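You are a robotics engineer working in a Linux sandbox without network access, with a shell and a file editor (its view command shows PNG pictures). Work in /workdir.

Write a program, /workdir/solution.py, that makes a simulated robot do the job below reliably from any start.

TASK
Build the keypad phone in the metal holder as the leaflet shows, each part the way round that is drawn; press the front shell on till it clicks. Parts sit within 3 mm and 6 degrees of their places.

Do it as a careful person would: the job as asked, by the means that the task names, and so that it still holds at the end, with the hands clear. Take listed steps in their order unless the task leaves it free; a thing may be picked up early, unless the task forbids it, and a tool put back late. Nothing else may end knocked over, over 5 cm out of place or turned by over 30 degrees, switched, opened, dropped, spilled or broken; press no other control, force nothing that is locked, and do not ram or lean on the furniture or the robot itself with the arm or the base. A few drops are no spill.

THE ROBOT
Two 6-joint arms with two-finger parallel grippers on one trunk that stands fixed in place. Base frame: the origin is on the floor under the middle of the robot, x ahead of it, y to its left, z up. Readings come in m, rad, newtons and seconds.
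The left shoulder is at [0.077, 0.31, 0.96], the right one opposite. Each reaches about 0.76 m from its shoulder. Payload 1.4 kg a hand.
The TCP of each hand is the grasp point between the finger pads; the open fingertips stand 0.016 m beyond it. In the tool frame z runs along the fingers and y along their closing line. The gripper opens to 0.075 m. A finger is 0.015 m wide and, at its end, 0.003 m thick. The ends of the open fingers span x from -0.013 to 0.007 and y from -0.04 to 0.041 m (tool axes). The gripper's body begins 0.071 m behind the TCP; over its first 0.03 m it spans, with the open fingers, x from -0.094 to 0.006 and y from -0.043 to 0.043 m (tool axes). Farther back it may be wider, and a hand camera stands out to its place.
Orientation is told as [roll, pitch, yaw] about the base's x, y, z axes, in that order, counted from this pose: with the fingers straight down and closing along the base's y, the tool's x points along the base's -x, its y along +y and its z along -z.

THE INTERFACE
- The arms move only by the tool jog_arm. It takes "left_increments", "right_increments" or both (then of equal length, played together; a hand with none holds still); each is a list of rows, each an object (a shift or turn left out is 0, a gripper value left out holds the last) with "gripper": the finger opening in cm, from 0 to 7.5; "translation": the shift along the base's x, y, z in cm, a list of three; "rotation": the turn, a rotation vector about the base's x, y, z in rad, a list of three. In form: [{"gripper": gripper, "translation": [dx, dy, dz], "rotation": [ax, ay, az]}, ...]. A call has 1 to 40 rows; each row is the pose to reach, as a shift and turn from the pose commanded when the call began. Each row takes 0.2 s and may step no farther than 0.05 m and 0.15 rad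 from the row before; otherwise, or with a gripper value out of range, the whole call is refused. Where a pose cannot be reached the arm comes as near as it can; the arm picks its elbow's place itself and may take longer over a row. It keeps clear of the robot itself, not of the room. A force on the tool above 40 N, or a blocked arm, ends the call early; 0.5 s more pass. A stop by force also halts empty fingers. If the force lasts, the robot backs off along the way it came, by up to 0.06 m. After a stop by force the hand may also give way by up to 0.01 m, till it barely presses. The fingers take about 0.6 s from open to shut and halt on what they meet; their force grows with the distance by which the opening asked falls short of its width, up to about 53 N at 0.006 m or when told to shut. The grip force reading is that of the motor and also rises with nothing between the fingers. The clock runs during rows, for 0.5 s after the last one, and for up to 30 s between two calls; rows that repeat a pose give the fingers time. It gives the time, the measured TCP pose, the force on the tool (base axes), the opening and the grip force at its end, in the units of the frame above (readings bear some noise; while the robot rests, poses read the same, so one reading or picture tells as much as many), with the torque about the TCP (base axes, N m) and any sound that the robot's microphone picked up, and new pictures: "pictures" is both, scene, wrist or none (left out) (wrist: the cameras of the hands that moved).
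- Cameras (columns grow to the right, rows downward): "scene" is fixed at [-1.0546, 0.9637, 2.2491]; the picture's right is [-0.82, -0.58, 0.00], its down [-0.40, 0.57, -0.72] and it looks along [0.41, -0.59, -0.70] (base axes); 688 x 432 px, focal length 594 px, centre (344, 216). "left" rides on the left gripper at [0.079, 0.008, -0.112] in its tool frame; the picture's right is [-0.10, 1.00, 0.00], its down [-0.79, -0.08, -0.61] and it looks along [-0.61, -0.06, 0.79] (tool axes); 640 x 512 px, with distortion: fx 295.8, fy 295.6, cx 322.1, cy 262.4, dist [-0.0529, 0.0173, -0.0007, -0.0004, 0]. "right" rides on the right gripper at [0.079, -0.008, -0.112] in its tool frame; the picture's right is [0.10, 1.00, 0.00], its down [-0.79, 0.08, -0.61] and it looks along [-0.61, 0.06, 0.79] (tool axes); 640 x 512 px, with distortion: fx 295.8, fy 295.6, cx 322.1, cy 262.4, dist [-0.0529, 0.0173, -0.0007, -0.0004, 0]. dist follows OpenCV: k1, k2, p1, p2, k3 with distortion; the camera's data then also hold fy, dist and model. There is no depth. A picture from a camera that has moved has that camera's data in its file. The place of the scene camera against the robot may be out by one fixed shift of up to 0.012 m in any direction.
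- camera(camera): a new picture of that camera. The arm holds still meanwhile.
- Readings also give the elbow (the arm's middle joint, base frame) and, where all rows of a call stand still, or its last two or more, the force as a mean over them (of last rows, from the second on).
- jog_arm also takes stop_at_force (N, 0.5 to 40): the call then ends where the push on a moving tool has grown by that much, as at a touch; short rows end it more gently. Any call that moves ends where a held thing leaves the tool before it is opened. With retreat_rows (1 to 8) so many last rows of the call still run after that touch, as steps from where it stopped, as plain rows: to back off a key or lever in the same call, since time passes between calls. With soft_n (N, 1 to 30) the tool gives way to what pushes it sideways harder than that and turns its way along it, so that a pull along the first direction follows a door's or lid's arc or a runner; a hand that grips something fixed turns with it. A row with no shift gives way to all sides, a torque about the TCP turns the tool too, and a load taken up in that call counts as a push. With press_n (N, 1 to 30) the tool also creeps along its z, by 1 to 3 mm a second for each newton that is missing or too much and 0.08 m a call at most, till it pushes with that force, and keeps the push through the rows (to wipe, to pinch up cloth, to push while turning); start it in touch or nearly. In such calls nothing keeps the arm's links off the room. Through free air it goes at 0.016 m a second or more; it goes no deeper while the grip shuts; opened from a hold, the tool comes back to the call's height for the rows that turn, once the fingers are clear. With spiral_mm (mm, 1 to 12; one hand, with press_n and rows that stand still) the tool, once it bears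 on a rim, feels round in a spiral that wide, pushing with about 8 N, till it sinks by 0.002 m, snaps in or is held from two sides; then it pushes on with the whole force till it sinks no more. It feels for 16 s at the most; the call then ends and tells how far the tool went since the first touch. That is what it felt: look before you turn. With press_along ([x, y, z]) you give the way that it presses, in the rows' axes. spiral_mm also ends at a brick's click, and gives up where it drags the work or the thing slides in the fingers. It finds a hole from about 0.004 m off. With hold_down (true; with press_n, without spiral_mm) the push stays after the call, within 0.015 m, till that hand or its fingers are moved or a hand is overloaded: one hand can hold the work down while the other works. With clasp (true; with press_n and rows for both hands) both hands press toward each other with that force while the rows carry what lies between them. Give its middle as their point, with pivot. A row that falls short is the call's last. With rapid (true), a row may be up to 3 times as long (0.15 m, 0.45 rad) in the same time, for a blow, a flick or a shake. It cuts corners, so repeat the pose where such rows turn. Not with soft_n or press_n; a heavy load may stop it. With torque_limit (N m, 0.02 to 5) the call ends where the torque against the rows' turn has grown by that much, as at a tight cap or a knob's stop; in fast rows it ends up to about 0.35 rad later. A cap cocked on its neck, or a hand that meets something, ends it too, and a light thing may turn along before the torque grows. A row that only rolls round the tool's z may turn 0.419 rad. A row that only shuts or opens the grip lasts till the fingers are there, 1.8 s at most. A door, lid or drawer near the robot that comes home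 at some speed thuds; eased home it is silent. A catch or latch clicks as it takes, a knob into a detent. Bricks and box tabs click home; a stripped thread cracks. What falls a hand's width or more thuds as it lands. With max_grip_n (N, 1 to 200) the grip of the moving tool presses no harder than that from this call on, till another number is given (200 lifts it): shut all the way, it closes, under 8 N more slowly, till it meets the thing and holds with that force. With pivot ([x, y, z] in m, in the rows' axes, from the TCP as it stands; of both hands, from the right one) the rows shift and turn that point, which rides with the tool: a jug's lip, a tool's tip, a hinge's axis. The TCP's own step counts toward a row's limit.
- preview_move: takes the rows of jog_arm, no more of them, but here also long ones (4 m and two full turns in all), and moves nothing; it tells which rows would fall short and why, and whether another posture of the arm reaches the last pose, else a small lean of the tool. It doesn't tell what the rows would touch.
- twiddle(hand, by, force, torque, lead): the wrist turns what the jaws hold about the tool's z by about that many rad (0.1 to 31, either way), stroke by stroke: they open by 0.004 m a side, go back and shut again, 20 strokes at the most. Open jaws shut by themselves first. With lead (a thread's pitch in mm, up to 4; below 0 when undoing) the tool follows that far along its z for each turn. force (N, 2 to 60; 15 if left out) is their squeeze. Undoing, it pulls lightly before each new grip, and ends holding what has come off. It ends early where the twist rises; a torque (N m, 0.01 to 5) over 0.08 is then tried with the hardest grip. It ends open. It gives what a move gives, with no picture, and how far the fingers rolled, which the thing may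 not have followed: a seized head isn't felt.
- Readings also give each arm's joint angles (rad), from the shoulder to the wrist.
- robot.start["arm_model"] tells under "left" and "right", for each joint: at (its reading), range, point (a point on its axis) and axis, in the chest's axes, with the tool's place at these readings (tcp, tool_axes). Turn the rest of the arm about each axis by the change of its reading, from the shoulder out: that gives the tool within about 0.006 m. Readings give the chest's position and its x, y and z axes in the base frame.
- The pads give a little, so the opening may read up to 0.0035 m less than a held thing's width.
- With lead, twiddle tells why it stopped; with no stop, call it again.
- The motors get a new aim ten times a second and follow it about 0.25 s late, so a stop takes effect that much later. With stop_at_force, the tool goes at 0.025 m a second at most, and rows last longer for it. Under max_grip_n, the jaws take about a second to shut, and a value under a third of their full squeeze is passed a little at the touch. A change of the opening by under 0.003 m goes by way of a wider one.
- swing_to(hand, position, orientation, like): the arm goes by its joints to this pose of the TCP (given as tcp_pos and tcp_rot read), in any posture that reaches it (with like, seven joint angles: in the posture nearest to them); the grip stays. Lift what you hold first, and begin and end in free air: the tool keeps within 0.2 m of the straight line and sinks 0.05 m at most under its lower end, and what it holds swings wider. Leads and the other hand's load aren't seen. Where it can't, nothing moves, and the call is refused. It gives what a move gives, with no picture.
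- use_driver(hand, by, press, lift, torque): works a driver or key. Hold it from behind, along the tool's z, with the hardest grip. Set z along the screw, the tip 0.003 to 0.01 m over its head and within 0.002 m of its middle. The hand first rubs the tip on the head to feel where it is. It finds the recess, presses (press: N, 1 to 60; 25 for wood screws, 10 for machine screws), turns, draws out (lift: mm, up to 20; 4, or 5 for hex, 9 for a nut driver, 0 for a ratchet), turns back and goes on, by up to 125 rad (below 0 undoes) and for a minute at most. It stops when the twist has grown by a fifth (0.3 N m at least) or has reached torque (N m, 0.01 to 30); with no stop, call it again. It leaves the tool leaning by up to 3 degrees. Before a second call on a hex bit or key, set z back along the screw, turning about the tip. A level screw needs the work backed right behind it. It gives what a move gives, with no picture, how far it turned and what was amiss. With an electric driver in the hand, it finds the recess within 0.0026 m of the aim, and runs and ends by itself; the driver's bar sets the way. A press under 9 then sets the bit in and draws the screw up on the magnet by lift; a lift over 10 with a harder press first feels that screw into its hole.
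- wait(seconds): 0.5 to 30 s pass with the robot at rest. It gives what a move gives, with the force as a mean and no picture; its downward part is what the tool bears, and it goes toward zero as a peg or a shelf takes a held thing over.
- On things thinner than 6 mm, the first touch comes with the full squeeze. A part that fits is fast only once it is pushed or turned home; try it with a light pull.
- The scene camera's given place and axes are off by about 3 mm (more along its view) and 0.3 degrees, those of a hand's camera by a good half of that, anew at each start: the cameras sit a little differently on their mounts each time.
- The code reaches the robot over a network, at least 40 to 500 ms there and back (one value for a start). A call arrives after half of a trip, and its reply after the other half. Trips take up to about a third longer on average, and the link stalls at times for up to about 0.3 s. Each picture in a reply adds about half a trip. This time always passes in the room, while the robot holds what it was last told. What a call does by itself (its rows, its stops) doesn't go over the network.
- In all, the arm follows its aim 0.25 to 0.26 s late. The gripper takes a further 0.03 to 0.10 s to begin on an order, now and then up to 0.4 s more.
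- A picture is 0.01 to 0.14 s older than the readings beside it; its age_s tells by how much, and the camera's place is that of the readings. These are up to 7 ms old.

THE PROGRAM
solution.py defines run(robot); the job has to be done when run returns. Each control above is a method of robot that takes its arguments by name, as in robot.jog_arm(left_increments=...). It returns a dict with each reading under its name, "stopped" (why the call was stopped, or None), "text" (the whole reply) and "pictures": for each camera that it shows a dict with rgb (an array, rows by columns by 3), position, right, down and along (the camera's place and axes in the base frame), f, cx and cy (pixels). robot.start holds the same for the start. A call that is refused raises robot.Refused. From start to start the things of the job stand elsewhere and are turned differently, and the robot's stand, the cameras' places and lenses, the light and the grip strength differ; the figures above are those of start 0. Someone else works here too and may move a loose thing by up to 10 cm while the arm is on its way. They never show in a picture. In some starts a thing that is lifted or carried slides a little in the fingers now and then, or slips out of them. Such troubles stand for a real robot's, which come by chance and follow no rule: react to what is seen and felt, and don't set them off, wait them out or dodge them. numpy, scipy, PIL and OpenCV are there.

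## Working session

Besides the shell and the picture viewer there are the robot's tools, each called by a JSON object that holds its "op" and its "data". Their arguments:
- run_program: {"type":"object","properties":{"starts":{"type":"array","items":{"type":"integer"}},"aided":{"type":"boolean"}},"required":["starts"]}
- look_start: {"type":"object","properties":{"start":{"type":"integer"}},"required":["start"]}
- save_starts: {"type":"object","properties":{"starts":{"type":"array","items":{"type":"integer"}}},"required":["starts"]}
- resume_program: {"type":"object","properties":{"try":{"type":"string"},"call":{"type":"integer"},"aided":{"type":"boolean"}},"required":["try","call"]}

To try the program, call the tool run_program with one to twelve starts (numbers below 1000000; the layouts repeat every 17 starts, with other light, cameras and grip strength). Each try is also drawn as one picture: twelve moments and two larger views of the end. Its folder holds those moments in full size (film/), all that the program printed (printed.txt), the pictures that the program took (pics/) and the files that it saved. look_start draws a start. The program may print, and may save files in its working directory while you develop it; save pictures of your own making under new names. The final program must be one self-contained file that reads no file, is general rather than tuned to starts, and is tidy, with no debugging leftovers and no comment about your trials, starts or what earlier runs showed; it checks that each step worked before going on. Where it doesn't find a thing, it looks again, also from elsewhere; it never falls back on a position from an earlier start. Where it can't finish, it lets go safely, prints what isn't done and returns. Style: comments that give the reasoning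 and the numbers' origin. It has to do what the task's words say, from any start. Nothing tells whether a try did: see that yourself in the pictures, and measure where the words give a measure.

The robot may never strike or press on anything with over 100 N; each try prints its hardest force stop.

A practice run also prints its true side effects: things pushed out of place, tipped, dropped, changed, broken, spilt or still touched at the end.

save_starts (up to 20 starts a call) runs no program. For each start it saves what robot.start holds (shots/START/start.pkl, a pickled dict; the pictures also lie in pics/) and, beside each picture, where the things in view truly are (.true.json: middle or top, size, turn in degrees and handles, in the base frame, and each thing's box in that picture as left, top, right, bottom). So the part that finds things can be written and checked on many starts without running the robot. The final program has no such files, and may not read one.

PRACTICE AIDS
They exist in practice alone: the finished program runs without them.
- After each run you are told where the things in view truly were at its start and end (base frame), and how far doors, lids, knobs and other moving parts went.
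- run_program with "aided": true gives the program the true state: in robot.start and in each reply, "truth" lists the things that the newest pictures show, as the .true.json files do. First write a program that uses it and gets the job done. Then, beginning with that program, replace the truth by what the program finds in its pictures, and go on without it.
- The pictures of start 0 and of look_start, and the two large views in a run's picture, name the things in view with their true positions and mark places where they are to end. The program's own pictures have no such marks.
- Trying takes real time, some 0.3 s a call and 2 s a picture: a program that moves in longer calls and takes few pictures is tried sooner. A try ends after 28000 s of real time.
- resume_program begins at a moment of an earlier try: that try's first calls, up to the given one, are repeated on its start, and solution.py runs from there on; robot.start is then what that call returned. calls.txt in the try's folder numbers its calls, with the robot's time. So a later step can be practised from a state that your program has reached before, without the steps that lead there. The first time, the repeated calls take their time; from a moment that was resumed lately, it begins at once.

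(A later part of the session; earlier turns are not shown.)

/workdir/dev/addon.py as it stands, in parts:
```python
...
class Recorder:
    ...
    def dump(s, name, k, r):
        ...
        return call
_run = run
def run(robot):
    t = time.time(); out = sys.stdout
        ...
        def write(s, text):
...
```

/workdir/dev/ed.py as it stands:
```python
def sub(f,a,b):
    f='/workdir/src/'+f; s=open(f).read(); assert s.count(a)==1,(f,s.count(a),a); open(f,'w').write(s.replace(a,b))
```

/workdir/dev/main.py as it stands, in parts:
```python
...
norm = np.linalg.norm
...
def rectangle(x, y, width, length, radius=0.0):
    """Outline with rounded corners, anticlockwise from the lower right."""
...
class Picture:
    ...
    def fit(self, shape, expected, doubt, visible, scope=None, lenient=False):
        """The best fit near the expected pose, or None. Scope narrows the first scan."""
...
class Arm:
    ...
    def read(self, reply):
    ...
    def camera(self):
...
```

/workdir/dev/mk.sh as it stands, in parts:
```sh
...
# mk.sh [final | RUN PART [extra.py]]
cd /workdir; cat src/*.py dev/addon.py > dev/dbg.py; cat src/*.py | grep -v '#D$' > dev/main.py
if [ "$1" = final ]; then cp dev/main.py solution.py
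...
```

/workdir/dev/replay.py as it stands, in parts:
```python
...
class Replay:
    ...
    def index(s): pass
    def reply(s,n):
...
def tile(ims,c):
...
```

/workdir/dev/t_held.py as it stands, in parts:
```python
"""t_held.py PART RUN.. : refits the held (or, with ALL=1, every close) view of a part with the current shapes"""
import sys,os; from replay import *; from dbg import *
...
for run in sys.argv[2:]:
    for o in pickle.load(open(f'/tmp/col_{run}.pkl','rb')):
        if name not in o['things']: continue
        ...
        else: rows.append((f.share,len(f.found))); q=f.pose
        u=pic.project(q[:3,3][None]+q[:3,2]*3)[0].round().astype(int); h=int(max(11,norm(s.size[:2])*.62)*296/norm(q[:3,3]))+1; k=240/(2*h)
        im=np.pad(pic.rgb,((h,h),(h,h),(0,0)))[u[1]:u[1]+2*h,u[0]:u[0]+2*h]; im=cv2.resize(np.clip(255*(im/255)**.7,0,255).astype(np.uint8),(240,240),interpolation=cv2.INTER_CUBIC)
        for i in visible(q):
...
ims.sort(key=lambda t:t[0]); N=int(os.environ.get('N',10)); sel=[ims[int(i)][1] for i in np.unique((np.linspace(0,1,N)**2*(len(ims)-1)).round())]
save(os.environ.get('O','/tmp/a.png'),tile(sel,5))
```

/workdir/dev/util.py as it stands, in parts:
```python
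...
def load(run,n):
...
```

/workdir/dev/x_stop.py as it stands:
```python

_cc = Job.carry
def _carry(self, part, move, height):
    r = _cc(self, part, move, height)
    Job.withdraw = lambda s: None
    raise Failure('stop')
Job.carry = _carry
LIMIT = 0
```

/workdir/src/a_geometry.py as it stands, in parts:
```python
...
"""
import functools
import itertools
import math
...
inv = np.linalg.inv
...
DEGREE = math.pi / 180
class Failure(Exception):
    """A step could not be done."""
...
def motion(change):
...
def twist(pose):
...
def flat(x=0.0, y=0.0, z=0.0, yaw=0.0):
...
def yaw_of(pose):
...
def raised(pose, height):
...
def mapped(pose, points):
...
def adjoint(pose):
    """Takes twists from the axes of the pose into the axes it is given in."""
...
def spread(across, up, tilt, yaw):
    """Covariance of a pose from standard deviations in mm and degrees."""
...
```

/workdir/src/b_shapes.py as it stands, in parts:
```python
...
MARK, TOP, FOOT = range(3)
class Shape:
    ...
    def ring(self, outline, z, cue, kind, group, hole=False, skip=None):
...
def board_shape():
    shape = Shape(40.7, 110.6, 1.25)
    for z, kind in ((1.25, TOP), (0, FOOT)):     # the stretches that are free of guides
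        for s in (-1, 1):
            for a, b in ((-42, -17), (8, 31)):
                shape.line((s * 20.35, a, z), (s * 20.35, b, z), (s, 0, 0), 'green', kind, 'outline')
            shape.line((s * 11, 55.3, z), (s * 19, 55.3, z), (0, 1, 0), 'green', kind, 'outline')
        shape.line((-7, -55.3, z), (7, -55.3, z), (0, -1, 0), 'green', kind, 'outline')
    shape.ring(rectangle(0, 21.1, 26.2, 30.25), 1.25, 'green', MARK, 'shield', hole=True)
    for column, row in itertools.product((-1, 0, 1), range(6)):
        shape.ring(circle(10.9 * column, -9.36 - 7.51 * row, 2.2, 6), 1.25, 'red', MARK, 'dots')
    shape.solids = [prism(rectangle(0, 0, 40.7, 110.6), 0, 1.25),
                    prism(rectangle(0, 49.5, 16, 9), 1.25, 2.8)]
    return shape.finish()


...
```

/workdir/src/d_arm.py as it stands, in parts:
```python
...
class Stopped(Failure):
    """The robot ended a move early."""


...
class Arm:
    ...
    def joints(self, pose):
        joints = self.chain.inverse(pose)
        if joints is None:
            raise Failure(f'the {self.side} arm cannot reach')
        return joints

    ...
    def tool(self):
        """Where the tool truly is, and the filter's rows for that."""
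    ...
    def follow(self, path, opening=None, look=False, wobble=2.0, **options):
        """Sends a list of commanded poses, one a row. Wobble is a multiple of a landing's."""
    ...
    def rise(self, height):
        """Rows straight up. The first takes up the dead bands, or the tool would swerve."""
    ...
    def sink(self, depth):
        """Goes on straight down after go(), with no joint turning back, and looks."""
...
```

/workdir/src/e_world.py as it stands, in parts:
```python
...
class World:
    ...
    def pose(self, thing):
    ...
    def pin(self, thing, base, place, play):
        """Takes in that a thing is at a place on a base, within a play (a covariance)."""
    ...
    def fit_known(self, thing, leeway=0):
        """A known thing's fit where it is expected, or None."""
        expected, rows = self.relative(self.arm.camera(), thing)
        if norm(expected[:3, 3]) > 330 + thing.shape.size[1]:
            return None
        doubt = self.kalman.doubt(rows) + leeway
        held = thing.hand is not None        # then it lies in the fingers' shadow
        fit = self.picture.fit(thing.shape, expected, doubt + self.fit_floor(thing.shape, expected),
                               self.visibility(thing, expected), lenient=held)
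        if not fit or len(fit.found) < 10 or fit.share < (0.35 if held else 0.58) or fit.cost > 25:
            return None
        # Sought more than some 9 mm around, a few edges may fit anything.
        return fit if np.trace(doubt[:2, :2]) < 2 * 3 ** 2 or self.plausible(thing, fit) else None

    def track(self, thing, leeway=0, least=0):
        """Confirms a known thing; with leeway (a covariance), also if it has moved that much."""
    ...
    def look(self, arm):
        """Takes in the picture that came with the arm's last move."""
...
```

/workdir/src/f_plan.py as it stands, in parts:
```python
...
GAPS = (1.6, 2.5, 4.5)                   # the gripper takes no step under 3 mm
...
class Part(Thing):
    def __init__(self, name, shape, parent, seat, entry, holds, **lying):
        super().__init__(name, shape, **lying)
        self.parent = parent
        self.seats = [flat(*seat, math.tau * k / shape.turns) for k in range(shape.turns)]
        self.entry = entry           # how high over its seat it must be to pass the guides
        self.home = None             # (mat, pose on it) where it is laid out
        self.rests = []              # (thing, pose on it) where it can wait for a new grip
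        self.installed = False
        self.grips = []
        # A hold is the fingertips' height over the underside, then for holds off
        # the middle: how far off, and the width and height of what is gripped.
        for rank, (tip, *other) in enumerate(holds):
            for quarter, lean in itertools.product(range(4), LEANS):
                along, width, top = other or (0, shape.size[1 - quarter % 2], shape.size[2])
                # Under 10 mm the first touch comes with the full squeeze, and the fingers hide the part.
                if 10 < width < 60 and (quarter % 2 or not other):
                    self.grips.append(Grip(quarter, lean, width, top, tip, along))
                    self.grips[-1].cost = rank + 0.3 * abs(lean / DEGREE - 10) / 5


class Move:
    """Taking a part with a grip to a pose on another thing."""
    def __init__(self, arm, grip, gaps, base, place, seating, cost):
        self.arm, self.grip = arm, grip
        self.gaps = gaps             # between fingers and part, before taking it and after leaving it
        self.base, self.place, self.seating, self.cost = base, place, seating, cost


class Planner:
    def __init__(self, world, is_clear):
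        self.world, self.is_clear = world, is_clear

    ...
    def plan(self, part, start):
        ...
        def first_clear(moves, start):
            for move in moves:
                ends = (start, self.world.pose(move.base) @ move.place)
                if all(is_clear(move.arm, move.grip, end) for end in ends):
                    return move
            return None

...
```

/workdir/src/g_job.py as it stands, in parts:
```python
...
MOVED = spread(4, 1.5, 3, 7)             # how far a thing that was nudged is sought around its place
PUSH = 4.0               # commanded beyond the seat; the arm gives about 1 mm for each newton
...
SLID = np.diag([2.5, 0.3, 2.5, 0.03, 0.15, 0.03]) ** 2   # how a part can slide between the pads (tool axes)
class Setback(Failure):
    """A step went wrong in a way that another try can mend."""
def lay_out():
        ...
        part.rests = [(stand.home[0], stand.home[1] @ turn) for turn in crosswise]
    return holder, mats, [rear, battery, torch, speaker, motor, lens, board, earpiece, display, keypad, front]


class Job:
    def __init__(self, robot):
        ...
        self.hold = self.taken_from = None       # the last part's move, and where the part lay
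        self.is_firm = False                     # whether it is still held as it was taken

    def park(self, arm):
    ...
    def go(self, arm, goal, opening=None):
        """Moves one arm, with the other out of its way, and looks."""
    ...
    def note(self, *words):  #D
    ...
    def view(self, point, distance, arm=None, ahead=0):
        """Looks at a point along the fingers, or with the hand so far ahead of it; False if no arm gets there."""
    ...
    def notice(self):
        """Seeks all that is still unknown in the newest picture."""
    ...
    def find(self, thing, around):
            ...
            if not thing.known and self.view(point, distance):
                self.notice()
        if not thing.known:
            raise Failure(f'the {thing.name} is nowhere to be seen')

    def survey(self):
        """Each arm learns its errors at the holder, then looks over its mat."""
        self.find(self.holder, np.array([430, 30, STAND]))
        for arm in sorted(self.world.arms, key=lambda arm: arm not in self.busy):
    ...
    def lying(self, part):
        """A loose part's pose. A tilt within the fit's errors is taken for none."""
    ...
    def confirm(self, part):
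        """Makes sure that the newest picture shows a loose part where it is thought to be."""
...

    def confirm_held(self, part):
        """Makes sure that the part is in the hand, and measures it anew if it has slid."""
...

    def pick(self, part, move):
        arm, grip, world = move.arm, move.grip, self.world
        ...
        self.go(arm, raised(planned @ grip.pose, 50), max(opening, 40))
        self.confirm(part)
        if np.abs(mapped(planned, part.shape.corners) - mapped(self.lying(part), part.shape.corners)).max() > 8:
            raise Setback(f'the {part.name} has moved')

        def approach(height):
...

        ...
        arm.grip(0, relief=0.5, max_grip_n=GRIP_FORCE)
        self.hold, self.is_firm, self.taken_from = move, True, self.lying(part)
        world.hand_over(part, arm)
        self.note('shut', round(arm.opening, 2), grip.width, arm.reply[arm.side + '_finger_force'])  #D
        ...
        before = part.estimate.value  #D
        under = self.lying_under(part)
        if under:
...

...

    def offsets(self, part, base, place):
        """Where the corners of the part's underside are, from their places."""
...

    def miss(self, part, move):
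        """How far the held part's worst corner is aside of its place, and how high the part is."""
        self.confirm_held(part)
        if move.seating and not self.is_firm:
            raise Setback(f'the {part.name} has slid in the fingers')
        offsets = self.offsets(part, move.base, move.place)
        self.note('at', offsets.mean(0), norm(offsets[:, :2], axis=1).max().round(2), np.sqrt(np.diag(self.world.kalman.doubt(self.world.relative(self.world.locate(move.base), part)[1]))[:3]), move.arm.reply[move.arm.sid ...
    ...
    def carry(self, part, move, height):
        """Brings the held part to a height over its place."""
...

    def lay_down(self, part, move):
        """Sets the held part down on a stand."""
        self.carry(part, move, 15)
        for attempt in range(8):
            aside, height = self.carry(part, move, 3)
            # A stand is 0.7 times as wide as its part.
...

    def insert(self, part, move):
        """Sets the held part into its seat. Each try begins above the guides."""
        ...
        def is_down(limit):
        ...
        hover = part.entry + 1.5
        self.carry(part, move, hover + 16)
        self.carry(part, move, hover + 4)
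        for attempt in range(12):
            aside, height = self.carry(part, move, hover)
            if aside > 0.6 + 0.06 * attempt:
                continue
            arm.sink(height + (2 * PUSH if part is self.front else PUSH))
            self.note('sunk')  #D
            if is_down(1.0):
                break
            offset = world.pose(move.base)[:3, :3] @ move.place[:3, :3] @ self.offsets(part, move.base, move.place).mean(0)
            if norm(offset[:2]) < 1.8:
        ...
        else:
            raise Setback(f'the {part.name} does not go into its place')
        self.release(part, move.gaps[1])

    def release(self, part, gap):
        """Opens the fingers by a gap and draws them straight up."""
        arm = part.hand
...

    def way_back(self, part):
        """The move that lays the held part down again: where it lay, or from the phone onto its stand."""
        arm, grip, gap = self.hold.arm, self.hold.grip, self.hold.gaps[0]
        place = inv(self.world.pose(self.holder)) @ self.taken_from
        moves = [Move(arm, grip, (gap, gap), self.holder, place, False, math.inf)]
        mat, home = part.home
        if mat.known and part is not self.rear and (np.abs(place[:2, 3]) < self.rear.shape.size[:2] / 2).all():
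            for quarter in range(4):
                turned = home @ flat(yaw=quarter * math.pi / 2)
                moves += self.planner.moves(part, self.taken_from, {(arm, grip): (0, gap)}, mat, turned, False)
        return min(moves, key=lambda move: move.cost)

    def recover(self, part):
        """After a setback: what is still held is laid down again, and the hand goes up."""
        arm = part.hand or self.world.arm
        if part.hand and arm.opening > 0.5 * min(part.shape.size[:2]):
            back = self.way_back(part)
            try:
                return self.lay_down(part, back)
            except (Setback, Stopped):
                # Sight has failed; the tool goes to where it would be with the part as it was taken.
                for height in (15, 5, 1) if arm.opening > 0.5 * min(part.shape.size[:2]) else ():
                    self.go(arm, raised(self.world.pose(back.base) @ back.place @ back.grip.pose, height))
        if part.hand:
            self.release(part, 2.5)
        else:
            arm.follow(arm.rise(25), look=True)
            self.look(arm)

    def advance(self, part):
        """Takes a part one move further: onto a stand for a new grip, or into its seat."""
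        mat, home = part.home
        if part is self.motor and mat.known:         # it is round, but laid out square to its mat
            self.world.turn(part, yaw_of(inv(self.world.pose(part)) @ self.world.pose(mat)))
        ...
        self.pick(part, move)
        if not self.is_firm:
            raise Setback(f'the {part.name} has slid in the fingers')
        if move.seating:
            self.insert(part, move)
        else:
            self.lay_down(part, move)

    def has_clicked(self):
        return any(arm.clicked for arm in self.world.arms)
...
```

```bash
cd /workdir/dev; python - <<'E'
from ed import sub
sub('b_shapes.py',"shape.ring(rectangle(0, 21.1, 26.2, 30.25), 1.25, 'green', MARK, 'shield', hole=True)","shape.ring(rectangle(0, 21.1, 26.2, 30.25), 1.25, 'green', MARK, 'outline', hole=True)     # the shield")
E
bash mk.sh; V=1 python ov.py 020_start16 16,18,22,24 | grep -i "found\|PLAN" | cut -c1-250;  V=1 python ov.py 020_start20 18 | grep -i "found\|PLAN" | cut -c1-250; python ov.py 020_start16 rear_shell 22,23,24 rear 2
```

```text
[3 12s l] found holder [502.94 -26.77 750.  ] -90.8 0.0 {'outline': np.float64(0.8691588785046729), 'strip': np.float64(1.0), 'screws': np.float64(0.7916666666666666)} | holder:0.89/0
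[3 12s l] found rear shell [ 460.2  -126.36  746.28] -178.8 1.9 {'outline': np.float64(0.9402985074626866), 'rim': np.float64(1.0), 'pockets': np.float64(0.975609756097561)} | holder:0.89/0 rear s:0.97/1
[3 12s l] found left mat [492.5  119.49 740.  ] 91.3 0.0 {'sides': np.float64(0.8701298701298701), 'ends': np.float64(1.0)} | holder:0.89/0 rear s:0.97/1 left m:0.89/0
[3 12s l] found loudspeaker [481.68 164.53 751.53] 1.7 1.0 {'outline': np.float64(0.9655172413793104), 'mark': np.float64(1.0)} | holder:0.89/0 rear s:0.97/1 left m:0.89/0 loudsp:0.98/1
[3 12s l] found motor [591.2  166.51 752.08] 64.3 1.0 {'outline': np.float64(1.0), 'mark': np.float64(1.0)} | holder:0.89/0 rear s:0.97/1 left m:0.89/0 loudsp:0.98/1 motor:1.00/1
[3 12s l] found rear camera [536.73 165.7  751.95] 1.9 0.9 {'outline': np.float64(0.9444444444444444), 'mark': np.float64(0.85)} | holder:0.89/0 rear s:0.97/1 left m:0.89/0 loudsp:0.98/1 motor:1.00/1 rear c:0.91/0
[6 23s l] found main board [ 424.08 -140.    752.85] -90.8 0.3 {'outline': np.float64(0.8055555555555556), 'dots': np.float64(0.9629629629629629)} | holder:0.90/2 rear s:0.77/6 main b:0.92/0 left m:0.70/0 loudsp:1.00/0 motor:0.95/0 rear c:0.98/0
[6 23s l] found right mat [ 584.23 -196.21  740.  ] 88.1 0.0 {'sides': np.float64(0.8333333333333334), 'ends': np.float64(1.0)} | holder:0.90/2 rear s:0.77/6 main b:0.92/0 left m:0.70/0 right :0.92/2 loudsp:1.00/0 motor:0.95/0 rear c:0.98/0
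[6 23s l] found torch [552.41  80.29 752.1 ] 1.2 0.5 {'outline': np.float64(0.9444444444444444), 'mark': np.float64(0.7916666666666666)} | holder:0.90/2 rear s:0.77/6 main b:0.92/0 left m:0.70/0 right :0.92/2 loudsp:1.00/0 torch:0.88/0 motor:0.95/0 r
[6 23s l] found earpiece [ 477.64 -237.81  751.79] 91.0 0.2 {'outline': np.float64(0.8666666666666667), 'mark': np.float64(0.4444444444444444)} | holder:0.90/2 rear s:0.77/6 main b:0.92/0 left m:0.70/0 right :0.92/2 loudsp:1.00/0 torch:0.88/0 motor:0
[8 34s l] found battery [399.82 161.91 752.08] 91.2 0.6 {'outline': np.float64(0.7647058823529411), 'strip': np.float64(1.0)} | holder:0.94/0 rear s:0.93/4 main b:0.91/0 left m:1.00/1 right :0.83/1 batter:0.85/0 loudsp:1.00/0
[10 42s l] found front shell [ 568.9  -176.58  744.42] 92.8 0.1 {'outline': np.float64(0.9705882352941176), 'screen window': np.float64(0.71875), 'key window': np.float64(0.6923076923076923), 'slot': np.float64(0.6428571428571429)} | holder:0.89/3 fr
[14 58s r] found keypad [ 560.01 -235.71  752.77] -90.3 0.4 {'outline': np.float64(0.4090909090909091), 'keys': np.float64(0.9166666666666666), 'green key': np.float64(0.4090909090909091), 'red key': np.float64(0.9545454545454546)} | holder:0.93/4 fr
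[16 66s r] found display [ 405.22 -234.79  751.61] 89.7 0.6 {'outline': np.float64(1.0), 'screen': np.float64(1.0), 'flex': np.float64(1.0)} | holder:0.96/1 front :0.99/1 rear s:0.82/2 main b:0.94/1 left m:1.00/0 right :0.81/4 displa:1.00/0
[21 79s r] PLAN rear shell left lean 35 tip 1.4 width 52.0 gaps (4.5, 4.5) to holder 0 yaw -88 cost 3.2 | holder:0.95/4 front :0.98/1 rear s:0.91/1 left m:1.00/0 right :0.74/3 keypad:0.93/0
[3 12s l] found holder [407.18  29.97 750.  ] -94.3 0.0 {'outline': np.float64(0.8378378378378378), 'strip': np.float64(0.8928571428571429), 'screws': np.float64(0.65)} | holder:0.82/0
[3 12s l] found rear shell [342.56 -44.2  753.07] -7.5 0.5 {'outline': np.float64(0.8629032258064516), 'rim': np.float64(0.9913793103448276), 'pockets': np.float64(1.0)} | holder:0.82/0 rear s:0.94/0
[3 12s l] found main board [323.29 -81.08 752.49] -96.1 1.4 {'outline': np.float64(0.5526315789473685), 'dots': np.float64(0.9555555555555556)} | holder:0.82/0 rear s:0.94/0 main b:0.84/1
[3 12s l] found keypad [ 445.65 -185.26  754.63] -97.5 2.8 {'outline': np.float64(0.4583333333333333), 'keys': np.float64(0.7380952380952381), 'green key': np.float64(0.7272727272727273), 'red key': np.float64(0.9090909090909091)} | holder:0.82/0 rea
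[3 12s l] found torch [476.29 150.28 752.21] -4.2 0.5 {'outline': np.float64(1.0), 'mark': np.float64(0.875)} | holder:0.82/0 rear s:0.94/0 main b:0.84/1 keypad:0.72/3 torch:0.95/0
[3 12s l] found motor [521.92 231.78 752.42] 38.6 0.4 {'outline': np.float64(0.9166666666666666), 'mark': np.float64(1.0)} | holder:0.82/0 rear s:0.94/0 main b:0.84/1 keypad:0.72/3 torch:0.95/0 motor:0.95/0
[3 12s l] found rear camera [467.14 236.04 752.38] -4.3 0.1 {'outline': np.float64(1.0), 'mark': np.float64(1.0)} | holder:0.82/0 rear s:0.94/0 main b:0.84/1 keypad:0.72/3 torch:0.95/0 motor:0.95/0 rear c:1.00/0
[3 12s l] found earpiece [ 368.15 -181.87  751.85] 83.3 1.4 {'outline': np.float64(0.7), 'mark': np.float64(0.7222222222222222)} | holder:0.82/0 rear s:0.94/0 main b:0.84/1 keypad:0.72/3 torch:0.95/0 motor:0.95/0 rear c:1.00/0 earpie:0.71/1
[6 24s l] found right mat [ 400.21 -140.28  740.  ] 85.4 0.0 {'sides': np.float64(1.0), 'ends': np.float64(0.7037037037037037)} | holder:0.98/1 rear s:0.91/2 main b:0.96/0 right :0.87/1 keypad:0.65/1 torch:0.97/0 rear c:1.00/1
[6 24s l] found display [ 297.16 -177.33  752.02] 85.3 0.3 {'outline': np.float64(0.6744186046511628), 'screen': np.float64(1.0), 'flex': np.float64(0.6153846153846154)} | holder:0.98/1 rear s:0.91/2 main b:0.96/0 right :0.87/1 keypad:0.65/1 displa:0
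[8 33s l] found left mat [406.36 192.78 740.01] 89.1 0.0 {'sides': np.float64(1.0), 'ends': np.float64(1.0)} | holder:0.94/2 rear s:0.93/5 main b:0.95/1 left m:1.00/1 right :1.00/0 torch:0.82/0
[8 33s l] found battery [317.44 239.58 751.97] 89.2 0.9 {'outline': np.float64(0.6470588235294118), 'strip': np.float64(1.0)} | holder:0.94/2 rear s:0.93/5 main b:0.95/1 left m:1.00/1 right :1.00/0 batter:0.78/0 torch:0.82/0
[8 33s l] found loudspeaker [397.19 237.89 751.92] -1.2 0.7 {'outline': np.float64(1.0), 'mark': np.float64(1.0)} | holder:0.94/2 rear s:0.93/5 main b:0.95/1 left m:1.00/1 right :1.00/0 batter:0.78/0 loudsp:1.00/0 torch:0.82/0
resumed 0.0 71.5 [-174.9  -11.6   74.2]
done
```

View /tmp/a.png

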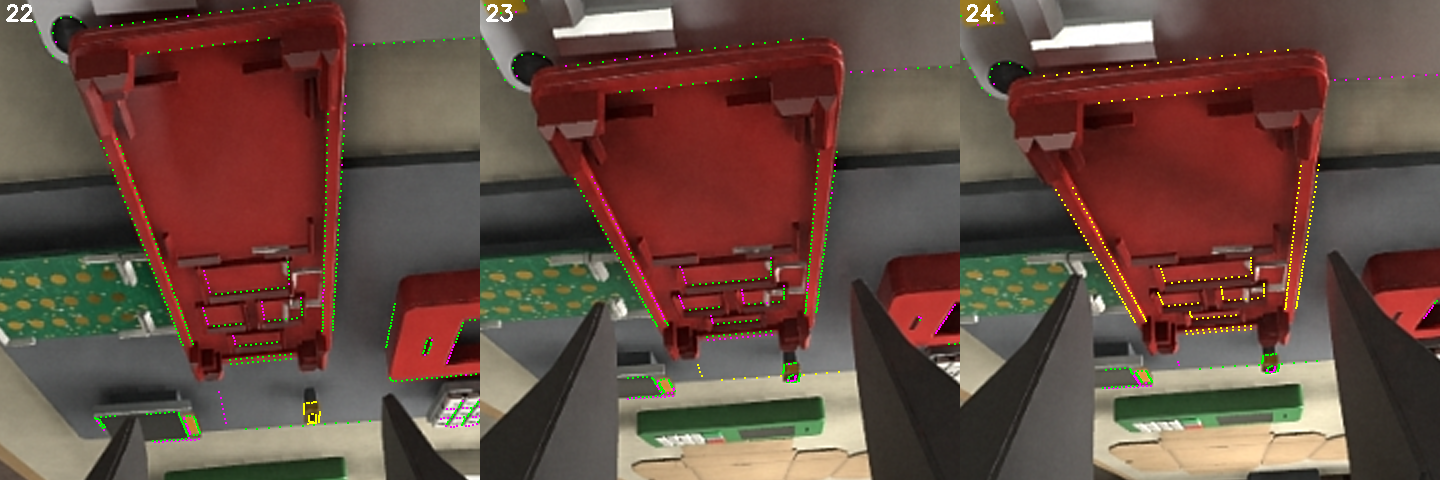

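```bash
cd /workdir/dev; python - <<'E'
s=open('addon.py').read()
s=s.replace("_run = run\n","""_look = World.look
def _collect(w, arm):
    _look(w, arm)
    if isinstance(arm.robot, Recorder):
        with open('col.pkl', 'ab') as f:
            pickle.dump(dict(n=arm.robot.n, side=arm.side, data={k: v for k, v in arm.reply['pictures'][arm.side].items() if k != 'rgb'}, cam=arm.camera()[0], mount=arm.mount.value, opening=arm.opening,
                things={t.name: (w.pose(t), t.hand is not None, getattr(t, 'installed', False), t.fit.share if t.fit else 0) for t in w.things if t.known}), f)
World.look = _collect
_run = run
""")
open('addon.py','w').write(s)
s=open('replay.py').read()
s+='''
def collected(run):
    import os
    d=glob.glob(f'/workdir/runs/{run}')[0]
    if not os.path.exists(d+'/col.pkl'): return pickle.load(open(f'/tmp/col_{run}.pkl','rb'))
    r=Replay(run); L=[]
    with open(d+'/col.pkl','rb') as f:
        while True:
            try: o=pickle.load(f)
            except EOFError: break
            o['file']=r.files[o['n'],o['side']]; L.append(o)
    return L
'''
open('replay.py','w').write(s)
for f in('t_held.py','t_crop.py'):
    s=open(f).read().replace("pickle.load(open(f'/tmp/col_{run}.pkl','rb'))","collected(run)"); open(f,'w').write(s)
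s=open('t_held.py').read().replace("k=240/(2*h)","k=S/(2*h)").replace("(240,240)","(S,S)").replace("ims=[];","ims=[]; S=int(os.environ.get('S',240));",1).replace("tile(sel,5)","tile(sel,1300//S)").replace("norm(s.size[:2])*.62","norm(s.size[:2])*float(os.environ.get('Z',.62))")
open('t_held.py','w').write(s)
E
bash mk.sh; python t_col.py 020_start16 rear_shell; ls /tmp/col_*; ALL=1 S=640 N=4 Z=.5 python t_held.py "rear shell" 020_start16
```

```text
resumed 0.0 71.5 [-174.9  -11.6   74.2]
log ends
3 24
/tmp/col_015_start19.pkl
/tmp/col_015_start63.pkl
/tmp/col_018_start18.pkl
/tmp/col_018_start21.pkl
/tmp/col_020_start16.pkl
rear shell 3 share min/10%/median [0.62 0.64 0.71] found [178.  183.6 206. ]
```

View /tmp/a.png

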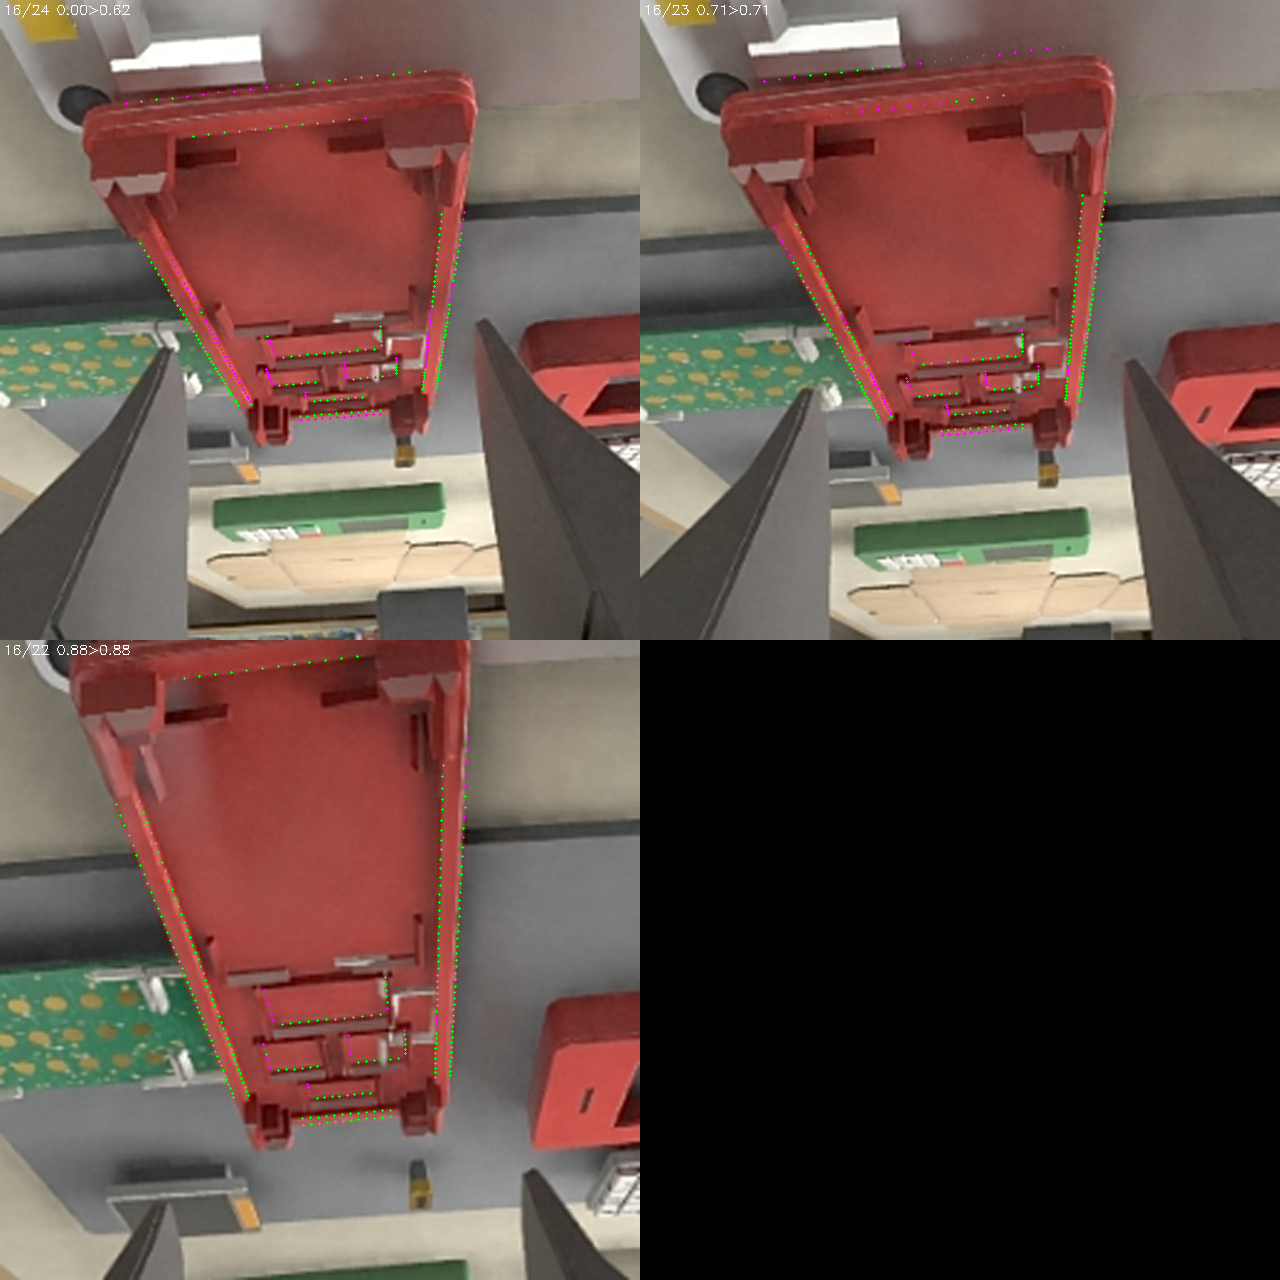

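```bash
cd /workdir/dev; python - <<'E'
from ed import sub
import re
sub('a_geometry.py',"import functools\n","import contextlib\nimport functools\n")
sub('e_world.py',"""        if not fit or len(fit.found) < 10 or fit.share < (0.35 if held else 0.58) or fit.cost > 25:
            return None
""","""        if not fit or len(fit.found) < 10 or fit.cost > 25:
            return None
        if fit.share < (0.35 if held else 0.48 if len(fit.found) > 100 else 0.58):
            return None
""")
sub('d_arm.py',"""            raise Failure(f'the {self.side} arm cannot reach')""","""            raise Stopped(f'the {self.side} arm cannot reach')""")
sub('d_arm.py','''"""The robot ended a move early."""''','''"""A move was not made, or ended early."""''')
sub('f_plan.py',"""        self.installed = False
""","""        self.pad = None              # (part, point on it): a flat top in the phone to set a small part on
        self.installed = False
""")
sub('f_plan.py',"""        self.base, self.place, self.seating, self.cost = base, place, seating, cost
""","""        self.base, self.place, self.seating, self.cost = base, place, seating, cost

    def onto(self, base, point):
        \"\"\"The move that ends, turned the same way, at a point on another part of the phone.\"\"\"
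        return Move(self.arm, self.grip, (GAPS[1], GAPS[1]), base, flat(*point, yaw_of(self.place)), False, self.cost)
""")
sub('f_plan.py',"""                ends = (start, self.world.pose(move.base) @ move.place)
""","""                stops = [move, move.onto(*part.pad)] if part.pad else [move]
                ends = [start] + [self.world.pose(stop.base) @ stop.place for stop in stops]
""")
sub('g_job.py',"""    return holder, mats, [rear,""","""    for part in (torch, speaker, motor, lens):
        part.pad = battery, (0, 8, 6.7)
    earpiece.pad = board, (0, 21, 1.25)
    return holder, mats, [rear,""")
sub('g_job.py',"""        self.is_firm = False                     # whether it is still held as it was taken
""","""        self.is_gauged = False                   # whether a touch has told how the part lies in the fingers
        self.unseen = 0                          # pictures in a row that did not show it there
        self.peels, self.is_peeled = 0, False    # see peel()
""")
sub('g_job.py',"""                    self.notice()

    # ---- moving a part ----""","""                    self.notice()
        for part in self.parts:
            mat, home = part.home
            if mat.known and not part.known and self.view((self.world.pose(mat) @ home)[:3, 3], 65):
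                self.notice()

    # ---- moving a part ----""")
s=open('../src/g_job.py').read()
a=s.index("    def confirm_held"); b=s.index("    def pick(")
s=s[:a]+'''    def holds(self, part):
        """The fingers shut all the way when a part slips out."""
        return part.hand is not None and part.hand.opening > 0.5 * min(part.shape.size[:2])

    def confirm_held(self, part):
        """Makes sure that the part is in the hand, and measures it anew if it has slid."""
        if not self.holds(part):
            raise Setback(f'the {part.name} has slipped out')
        share = part.fit.share if part.fit and part.fit.cost < 14 else 0
        into_part = adjoint(inv(part.estimate.value))
        # It counts as slid only if it fits clearly better elsewhere.
        if share < 0.8 and self.world.track(part, into_part @ SLID @ into_part.T, max(0.62, share + 0.18)):
            self.is_gauged = False
            self.note('slid', twist(self.hold.grip.pose @ part.estimate.value), share)  #D
        self.unseen = 0 if part.fit else self.unseen + 1
        if not part.fit: self.note('unseen')  #D
        if self.unseen > 2:
            raise Setback(f'the {part.name} is not to be seen in the fingers')

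'''+s[b:]
a=s.index("        under = self.lying_under(part)"); b=s.index("    def offsets(")
s=s[:a]+'''        under = self.lying_under(part) if part is self.rear and not self.is_peeled else None
        if under:
            self.peel(part, under)
        else:
            arm.follow(arm.rise(22), look=True)
            self.look(arm)
            self.confirm_held(part)
        self.note('lifted', round(arm.opening, 2), twist(inv(grip.pose) @ inv(part.estimate.value)), twist(inv(before) @ part.estimate.value))  #D

    def lying_under(self, part):
        """Another part that this one lies across, or None."""
        for other in self.parts:
            if other.known and other is not part:
                points = mapped(inv(self.world.pose(part)) @ self.world.pose(other), other.shape.points)
                if (np.abs(points[:, :2]) < part.shape.size[:2] / 2).all(1).any():
                    return other
        return None

    def peel(self, part, under):
        """Lifts a part off another, whose ribs may be caught in it.

        It is rolled about its long edge, which meanwhile holds the other down.
        Each new try rolls farther and presses harder.
        """
        arm, world = part.hand, self.world
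        side = np.sign((inv(world.pose(part)) @ world.pose(under))[0, 3])
        edge = inv(arm.tool()[0]) @ world.pose(part) @ flat(side * part.shape.size[0] / 2)
        angle, push = min(14 + 3 * self.peels, 20) * DEGREE, min(6 + 3 * self.peels, 12)
        self.peels += 1
        stages = [(0, 0), (0, -push), (angle / 2, -push), (angle, -push), (angle, 16), (0, 28)]
        path = [raised(arm.command @ edge @ motion([0, 0, 0, 0, side * roll, 0]) @ inv(edge), height)
                for a, b in itertools.pairwise(stages) for roll, height in np.linspace(a, b, 7)[1:]]
        arm.follow(path, look=True)
        self.look(arm)
        self.confirm_held(part)
        if not under.fit and not world.track(under, MOVED):
            under.known = False
            raise Setback(f'the {under.name} has come up with the {part.name}')
        self.is_peeled = True

'''+s[b:]
a=s.index("    def lay_down("); b=s.index("    def insert(")
s=s[:a]+'''    def touch_down(self, part, move):
        """Brings the held part down on a stand or a pad.

        One picture cannot tell a small part's distance from the camera; the
        height of what it touches does.
        """
        self.carry(part, move, 15)
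        for attempt in range(8):
            aside, height = self.carry(part, move, 3)
            # A stand is 0.7 times as wide as its part; a pad is wider than it.
            tolerance = 4 if move.base in self.parts else (0.15 + 0.01 * attempt) * min(*part.shape.size[:2], 15) + 0.3
            if aside < tolerance:
                move.arm.sink(height + PUSH + 1)
                self.look(move.arm)
                self.confirm_held(part)
                heights = self.offsets(part, move.base, move.place)[:, 2]
                self.note('TOUCH', heights, move.arm.reply[move.arm.side + '_ft_force'])  #D
                # Its lowest corner touches; as the arm is soft, a tilted part is turned half way back.
                self.world.pin(part, move.base, raised(move.place, np.ptp(heights) / 4), spread(50, 0.15, 50, 50))
                self.is_gauged = True
                if self.miss(part, move)[0] < 1.3 * tolerance:
                    return
        raise Setback(f'the {part.name} does not come down where it should')

    def lay_down(self, part, move):
        self.touch_down(part, move)
        self.release(part, move.gaps[1])

'''+s[b:]
a=s.index("    def way_back("); b=s.index("    def advance(")
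s=s[:a]+'''    def way_back(self, part):
        """The move that lays the held part down again: on its pad, where it lay, or from the phone onto its stand."""
        if part.pad:
            return self.hold.onto(*part.pad)
        arm, grip, gap = self.hold.arm, self.hold.grip, self.hold.gaps[0]
        place = inv(self.world.pose(self.holder)) @ self.taken_from
        moves = [Move(arm, grip, (gap, gap), self.holder, place, False, math.inf)]
        mat, home = part.home
        if mat.known and part is not self.rear and (np.abs(place[:2, 3]) < self.rear.shape.size[:2] / 2).all():
            for quarter in range(4):
                turned = home @ flat(yaw=quarter * math.pi / 2)
                moves += self.planner.moves(part, self.taken_from, {(arm, grip): (0, gap)}, mat, turned, False)
        return min(moves, key=lambda move: move.cost)

    def recover(self, part):
        """After a setback: what is still held is laid down again, and the hand goes up."""
        arm = part.hand or self.world.arm
        if self.holds(part):
            back = self.way_back(part)
            with contextlib.suppress(Setback, Stopped):
                self.touch_down(part, back)
                return self.release(part, back.gaps[1])
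            # Failing that, the tool goes to where it would be with the part as it was taken.
            with contextlib.suppress(Stopped):
                for height in (15, 5, 1) if self.holds(part) else ():
                    self.go(arm, raised(self.world.pose(back.base) @ back.place @ back.grip.pose, height))
        if part.hand:
            self.release(part, 2.5)
        else:
            arm.follow(arm.rise(25), look=True)
            self.look(arm)

'''+s[b:]
open('../src/g_job.py','w').write(s)
sub('g_job.py',"""        self.hold, self.is_firm, self.taken_from = move, True, self.lying(part)
""","""        self.hold, self.taken_from, self.is_gauged, self.unseen = move, self.lying(part), False, 0
""")
sub('g_job.py',"""        if move.seating and not self.is_firm:
            raise Setback(f'the {part.name} has slid in the fingers')
""","""        slide = twist(move.grip.pose @ part.estimate.value)
        if move.seating and (norm(slide[:3]) > 5 or norm(slide[3:]) > 12 * DEGREE):
            raise Setback(f'the {part.name} has slid in the fingers')
""")
sub('g_job.py',"""        if not self.is_firm:
            raise Setback(f'the {part.name} has slid in the fingers')
        if move.seating:
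            self.insert(part, move)
        else:
            self.lay_down(part, move)
""","""        if move.seating:
            self.insert(part, move)
        else:
            self.touch_down(part, move)
        self.release(part, move.gaps[1])
""")
sub('g_job.py',"""    def lay_down(self, part, move):
        self.touch_down(part, move)
        self.release(part, move.gaps[1])

""","")
sub('g_job.py',"""        self.carry(part, move, hover + 16)
        self.carry(part, move, hover + 4)
        for attempt in range(12):
            aside, height = self.carry(part, move, hover)
            if aside > 0.6 + 0.06 * attempt:
                continue
""","""        if not part.pad:
            self.carry(part, move, hover + 16)
            self.carry(part, move, hover + 4)
        for attempt in range(12):
            if part.pad and not self.is_gauged:
                self.touch_down(part, move.onto(*part.pad))
                self.carry(part, move, hover + 5)
            aside, height = self.carry(part, move, hover)
            if aside > 0.6 + 0.06 * attempt or (part.pad and not self.is_gauged):
                continue
""")
sub('g_job.py',"""            if is_down(1.0):
                break
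""","""            if is_down(1.0):
                return
""")
sub('g_job.py',"""                    break
        else:
            raise Setback(f'the {part.name} does not go into its place')
        self.release(part, move.gaps[1])
""","""                    return
        raise Setback(f'the {part.name} does not go into its place')
""")
sub('g_job.py',"""        self.confirm(part)
        if np.abs(mapped(planned""","""        self.confirm(part)
        if part is self.rear:
            self.notice()        # it may lie across another part
        if np.abs(mapped(planned""")
E
python --version; bash mk.sh; cat x_stop.py | sed 's/^LIMIT = 0/LIMIT = 2/' > /tmp/x.py; cat > x_upto.py <<'E'

_cp = checkpoint
def checkpoint(job, name):
    _cp(job, name)
    if name == UPTO: raise Failure('stop')
E
cat x_upto.py >> ../solution.py; echo "UPTO = 'main board'" >> ../solution.py
```

```text
Python 3.13.15
```

{"op": "run_program", "data": {"starts": [20,16]}}

```text
start 20: the program ran to its end; ended at 387 s after 139 calls; force stops 0; side effects: none; picture: runs/021_start20/film.png
truly, at the start (base frame, m): rear shell middle [0.346, -0.048, 0.759], turned -3.0 degrees; small battery middle [0.315, 0.24, 0.755], turned 90.0 degrees; loudspeaker middle [0.395, 0.24, 0.755], turned 0.0 degrees; rear camera middle [0.45, 0.24, 0.755], turned -90.0 degrees; vibration motor middle [0.505, 0.24, 0.755], turned -90.0 degrees; torch module middle [0.465, 0.155, 0.755], turned 0.0 degrees; main board middle [0.33, -0.087, 0.754], turned -92.0 degrees; display module middle [0.307, -0.181, 0.754], turned 88.0 degrees; earpiece middle [0.382, -0.183, 0.754], turned -92.0 degrees; keypad middle [0.462, -0.186, 0.756], turned -92.0 degrees; front shell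 middle [0.485, -0.095, 0.75], turned -92.0 degrees; parts rest middle [0.408, -0.139, 0.746], turned -92.0 degrees; mended phone middle [0.355, -0.31, 0.748], turned -86.0 degrees; boxed charger middle [0.495, -0.31, 0.749], turned -95.0 degrees; brown mailer left inner wall middle [0.355, -0.431, 0.741], turned to -0.0 degrees (shut 90.0, open 0.0); parts rest middle [0.405, 0.195, 0.746], turned -90.0 degrees
truly, at the end (base frame, m): rear shell middle [0.347, -0.053, 0.76], turned -9.0 degrees; loudspeaker middle [0.395, 0.24, 0.755], turned 0.0 degrees; rear camera middle [0.45, 0.24, 0.755], turned -90.0 degrees; vibration motor middle [0.505, 0.24, 0.755], turned -90.0 degrees; torch module middle [0.465, 0.155, 0.755], turned 0.0 degrees; main board middle [0.326, -0.089, 0.755], turned -97.0 degrees; display module middle [0.307, -0.181, 0.754], turned 88.0 degrees; earpiece middle [0.382, -0.183, 0.754], turned -92.0 degrees; keypad middle [0.462, -0.186, 0.756], turned -92.0 degrees; front shell middle [0.485, -0.094, 0.75], turned -92.0 degrees; brown mailer left inner wall middle [0.355, -0.431, 0.741], turned to -0.0 degrees (shut 90.0, open 0.0); brown mailer left front ear middle [0.276, -0.505, 0.741], turned to -0.0 degrees (shut 90.0, open 0.0); brown mailer left wall top middle [0.355, -0.463, 0.741], turned to -0.0 degrees (shut 90.0, open 0.0); brown mailer left outer wall middle [0.355, -0.495, 0.741], turned to -0.0 degrees (shut 90.0, open 0.0); mended phone middle [0.355, -0.31, 0.748], turned -86.0 degrees; brown mailer left back ear middle [0.434, -0.505, 0.741], turned to 0.0 degrees (shut 90.0, open 0.0)
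truly, parts that move: brown mailer left inner wall turns from 90 (shut) to 0 (open) degrees: -0 at the start, -0 to -0 on the way, -0 at the end; brown mailer left front ear turns from 90 (shut) to 0 (open) degrees: -0 at the start, -0 to -0 on the way, -0 at the end; brown mailer left wall top turns from 90 (shut) to 0 (open) degrees: -0 at the start, -0 to -0 on the way, -0 at the end; brown mailer left outer wall turns from 90 (shut) to 0 (open) degrees: -0 at the start, -0 to -0 on the way, -0 at the end; brown mailer left back ear turns from 90 (shut) to 0 (open) degrees: 0 at the start, 0 to 0 on the way, 0 at the end
Trying again: the main board has come up with the rear shell.
Trying again: the main board has come up with the rear shell.
Trying again: the main board has come up with the rear shell.
Trying again: the main board has come up with the rear shell.
Trying again: the main board has come up with the rear shell.
Trying again: the main board has come up with the rear shell.
Trying again: the main board has come up with the rear shell.
Giving up: too many setbacks. Not done: fitting the rear shell, fitting the battery, fitting the torch, fitting the loudspeaker, fitting the motor, fitting the rear camera, fitting the main board, fitting the earpiece, fitting the display, fitting the keypad, fitting the front shell, pressing the front shell on.
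real seconds 498

start 16: the program ran to its end; ended at 292 s after 90 calls; force stops 0; side effects: none; picture: runs/021_start16/film.png
truly, at the start (base frame, m): rear shell middle [0.46, -0.114, 0.758], turned -177.0 degrees; small battery middle [0.401, 0.167, 0.755], turned 92.0 degrees; loudspeaker middle [0.481, 0.17, 0.755], turned 2.0 degrees; rear camera middle [0.536, 0.172, 0.755], turned -88.0 degrees; vibration motor middle [0.591, 0.174, 0.755], turned -88.0 degrees; torch module middle [0.554, 0.088, 0.755], turned 2.0 degrees; main board middle [0.43, -0.135, 0.754], turned -90.0 degrees; display module middle [0.41, -0.23, 0.754], turned 90.0 degrees; earpiece middle [0.485, -0.23, 0.754], turned -90.0 degrees; keypad middle [0.565, -0.23, 0.756], turned -90.0 degrees; front shell middle [0.574, -0.169, 0.75], turned 93.0 degrees; parts rest middle [0.51, -0.185, 0.746], turned -90.0 degrees; mended phone middle [0.455, -0.36, 0.748], turned -86.0 degrees; boxed charger middle [0.595, -0.36, 0.749], turned -95.0 degrees; brown mailer left inner wall middle [0.455, -0.481, 0.741], turned to -0.0 degrees (shut 90.0, open 0.0); parts rest middle [0.493, 0.126, 0.746], turned -88.0 degrees
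truly, at the end (base frame, m): rear shell middle [0.48, -0.113, 0.758], turned -179.0 degrees; small battery middle [0.401, 0.167, 0.755], turned 92.0 degrees; vibration motor middle [0.591, 0.174, 0.755], turned -88.0 degrees; torch module middle [0.554, 0.088, 0.755], turned 2.0 degrees; main board middle [0.449, -0.132, 0.754], turned -93.0 degrees; display module middle [0.41, -0.23, 0.754], turned 90.0 degrees; earpiece middle [0.485, -0.23, 0.754], turned -90.0 degrees; keypad middle [0.565, -0.23, 0.756], turned -90.0 degrees; front shell middle [0.574, -0.169, 0.75], turned 93.0 degrees; brown mailer left front ear middle [0.376, -0.555, 0.741], turned to -0.0 degrees (shut 90.0, open 0.0); mended phone middle [0.455, -0.36, 0.748], turned -86.0 degrees; brown mailer left inner wall middle [0.455, -0.481, 0.741], turned to -0.0 degrees (shut 90.0, open 0.0); brown mailer left wall top middle [0.455, -0.513, 0.741], turned to -0.0 degrees (shut 90.0, open 0.0); brown mailer left outer wall middle [0.455, -0.545, 0.741], turned to -0.0 degrees (shut 90.0, open 0.0); brown mailer front wall middle [0.375, -0.665, 0.741], turned to 0.0 degrees (shut 90.0, open 0.0); brown mailer left back ear middle [0.534, -0.555, 0.741], turned to 0.0 degrees (shut 90.0, open 0.0)
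truly, parts that move: brown mailer left inner wall turns from 90 (shut) to 0 (open) degrees: -0 at the start, -0 to -0 on the way, -0 at the end; brown mailer left front ear turns from 90 (shut) to 0 (open) degrees: -0 at the start, -0 to -0 on the way, -0 at the end; brown mailer left wall top turns from 90 (shut) to 0 (open) degrees: -0 at the start, -0 to -0 on the way, -0 at the end; brown mailer left outer wall turns from 90 (shut) to 0 (open) degrees: -0 at the start, -0 to -0 on the way, -0 at the end; brown mailer front wall turns from 90 (shut) to 0 (open) degrees: 0 at the start, 0 to 0 on the way, 0 at the end; brown mailer left back ear turns from 90 (shut) to 0 (open) degrees: 0 at the start, 0 to 0 on the way, 0 at the end
Trying again: the fingers do not get down around the rear shell.
Trying again: the main board has come up with the rear shell.
Trying again: the rear shell is not where it was.
Trying again: stopped in row 10 (right hand): the held thing left the tool; the commanded pose is now the measured one.
Trying again: the rear shell is not where it was.
Trying again: stopped in row 10 (right hand): the held thing left the tool; the commanded pose is now the measured one.
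Trying again: the rear shell is not where it was.
Giving up: too many setbacks. Not done: fitting the rear shell, fitting the battery, fitting the torch, fitting the loudspeaker, fitting the motor, fitting the rear camera, fitting the main board, fitting the earpiece, fitting the display, fitting the keypad, fitting the front shell, pressing the front shell on.
real seconds 336
```

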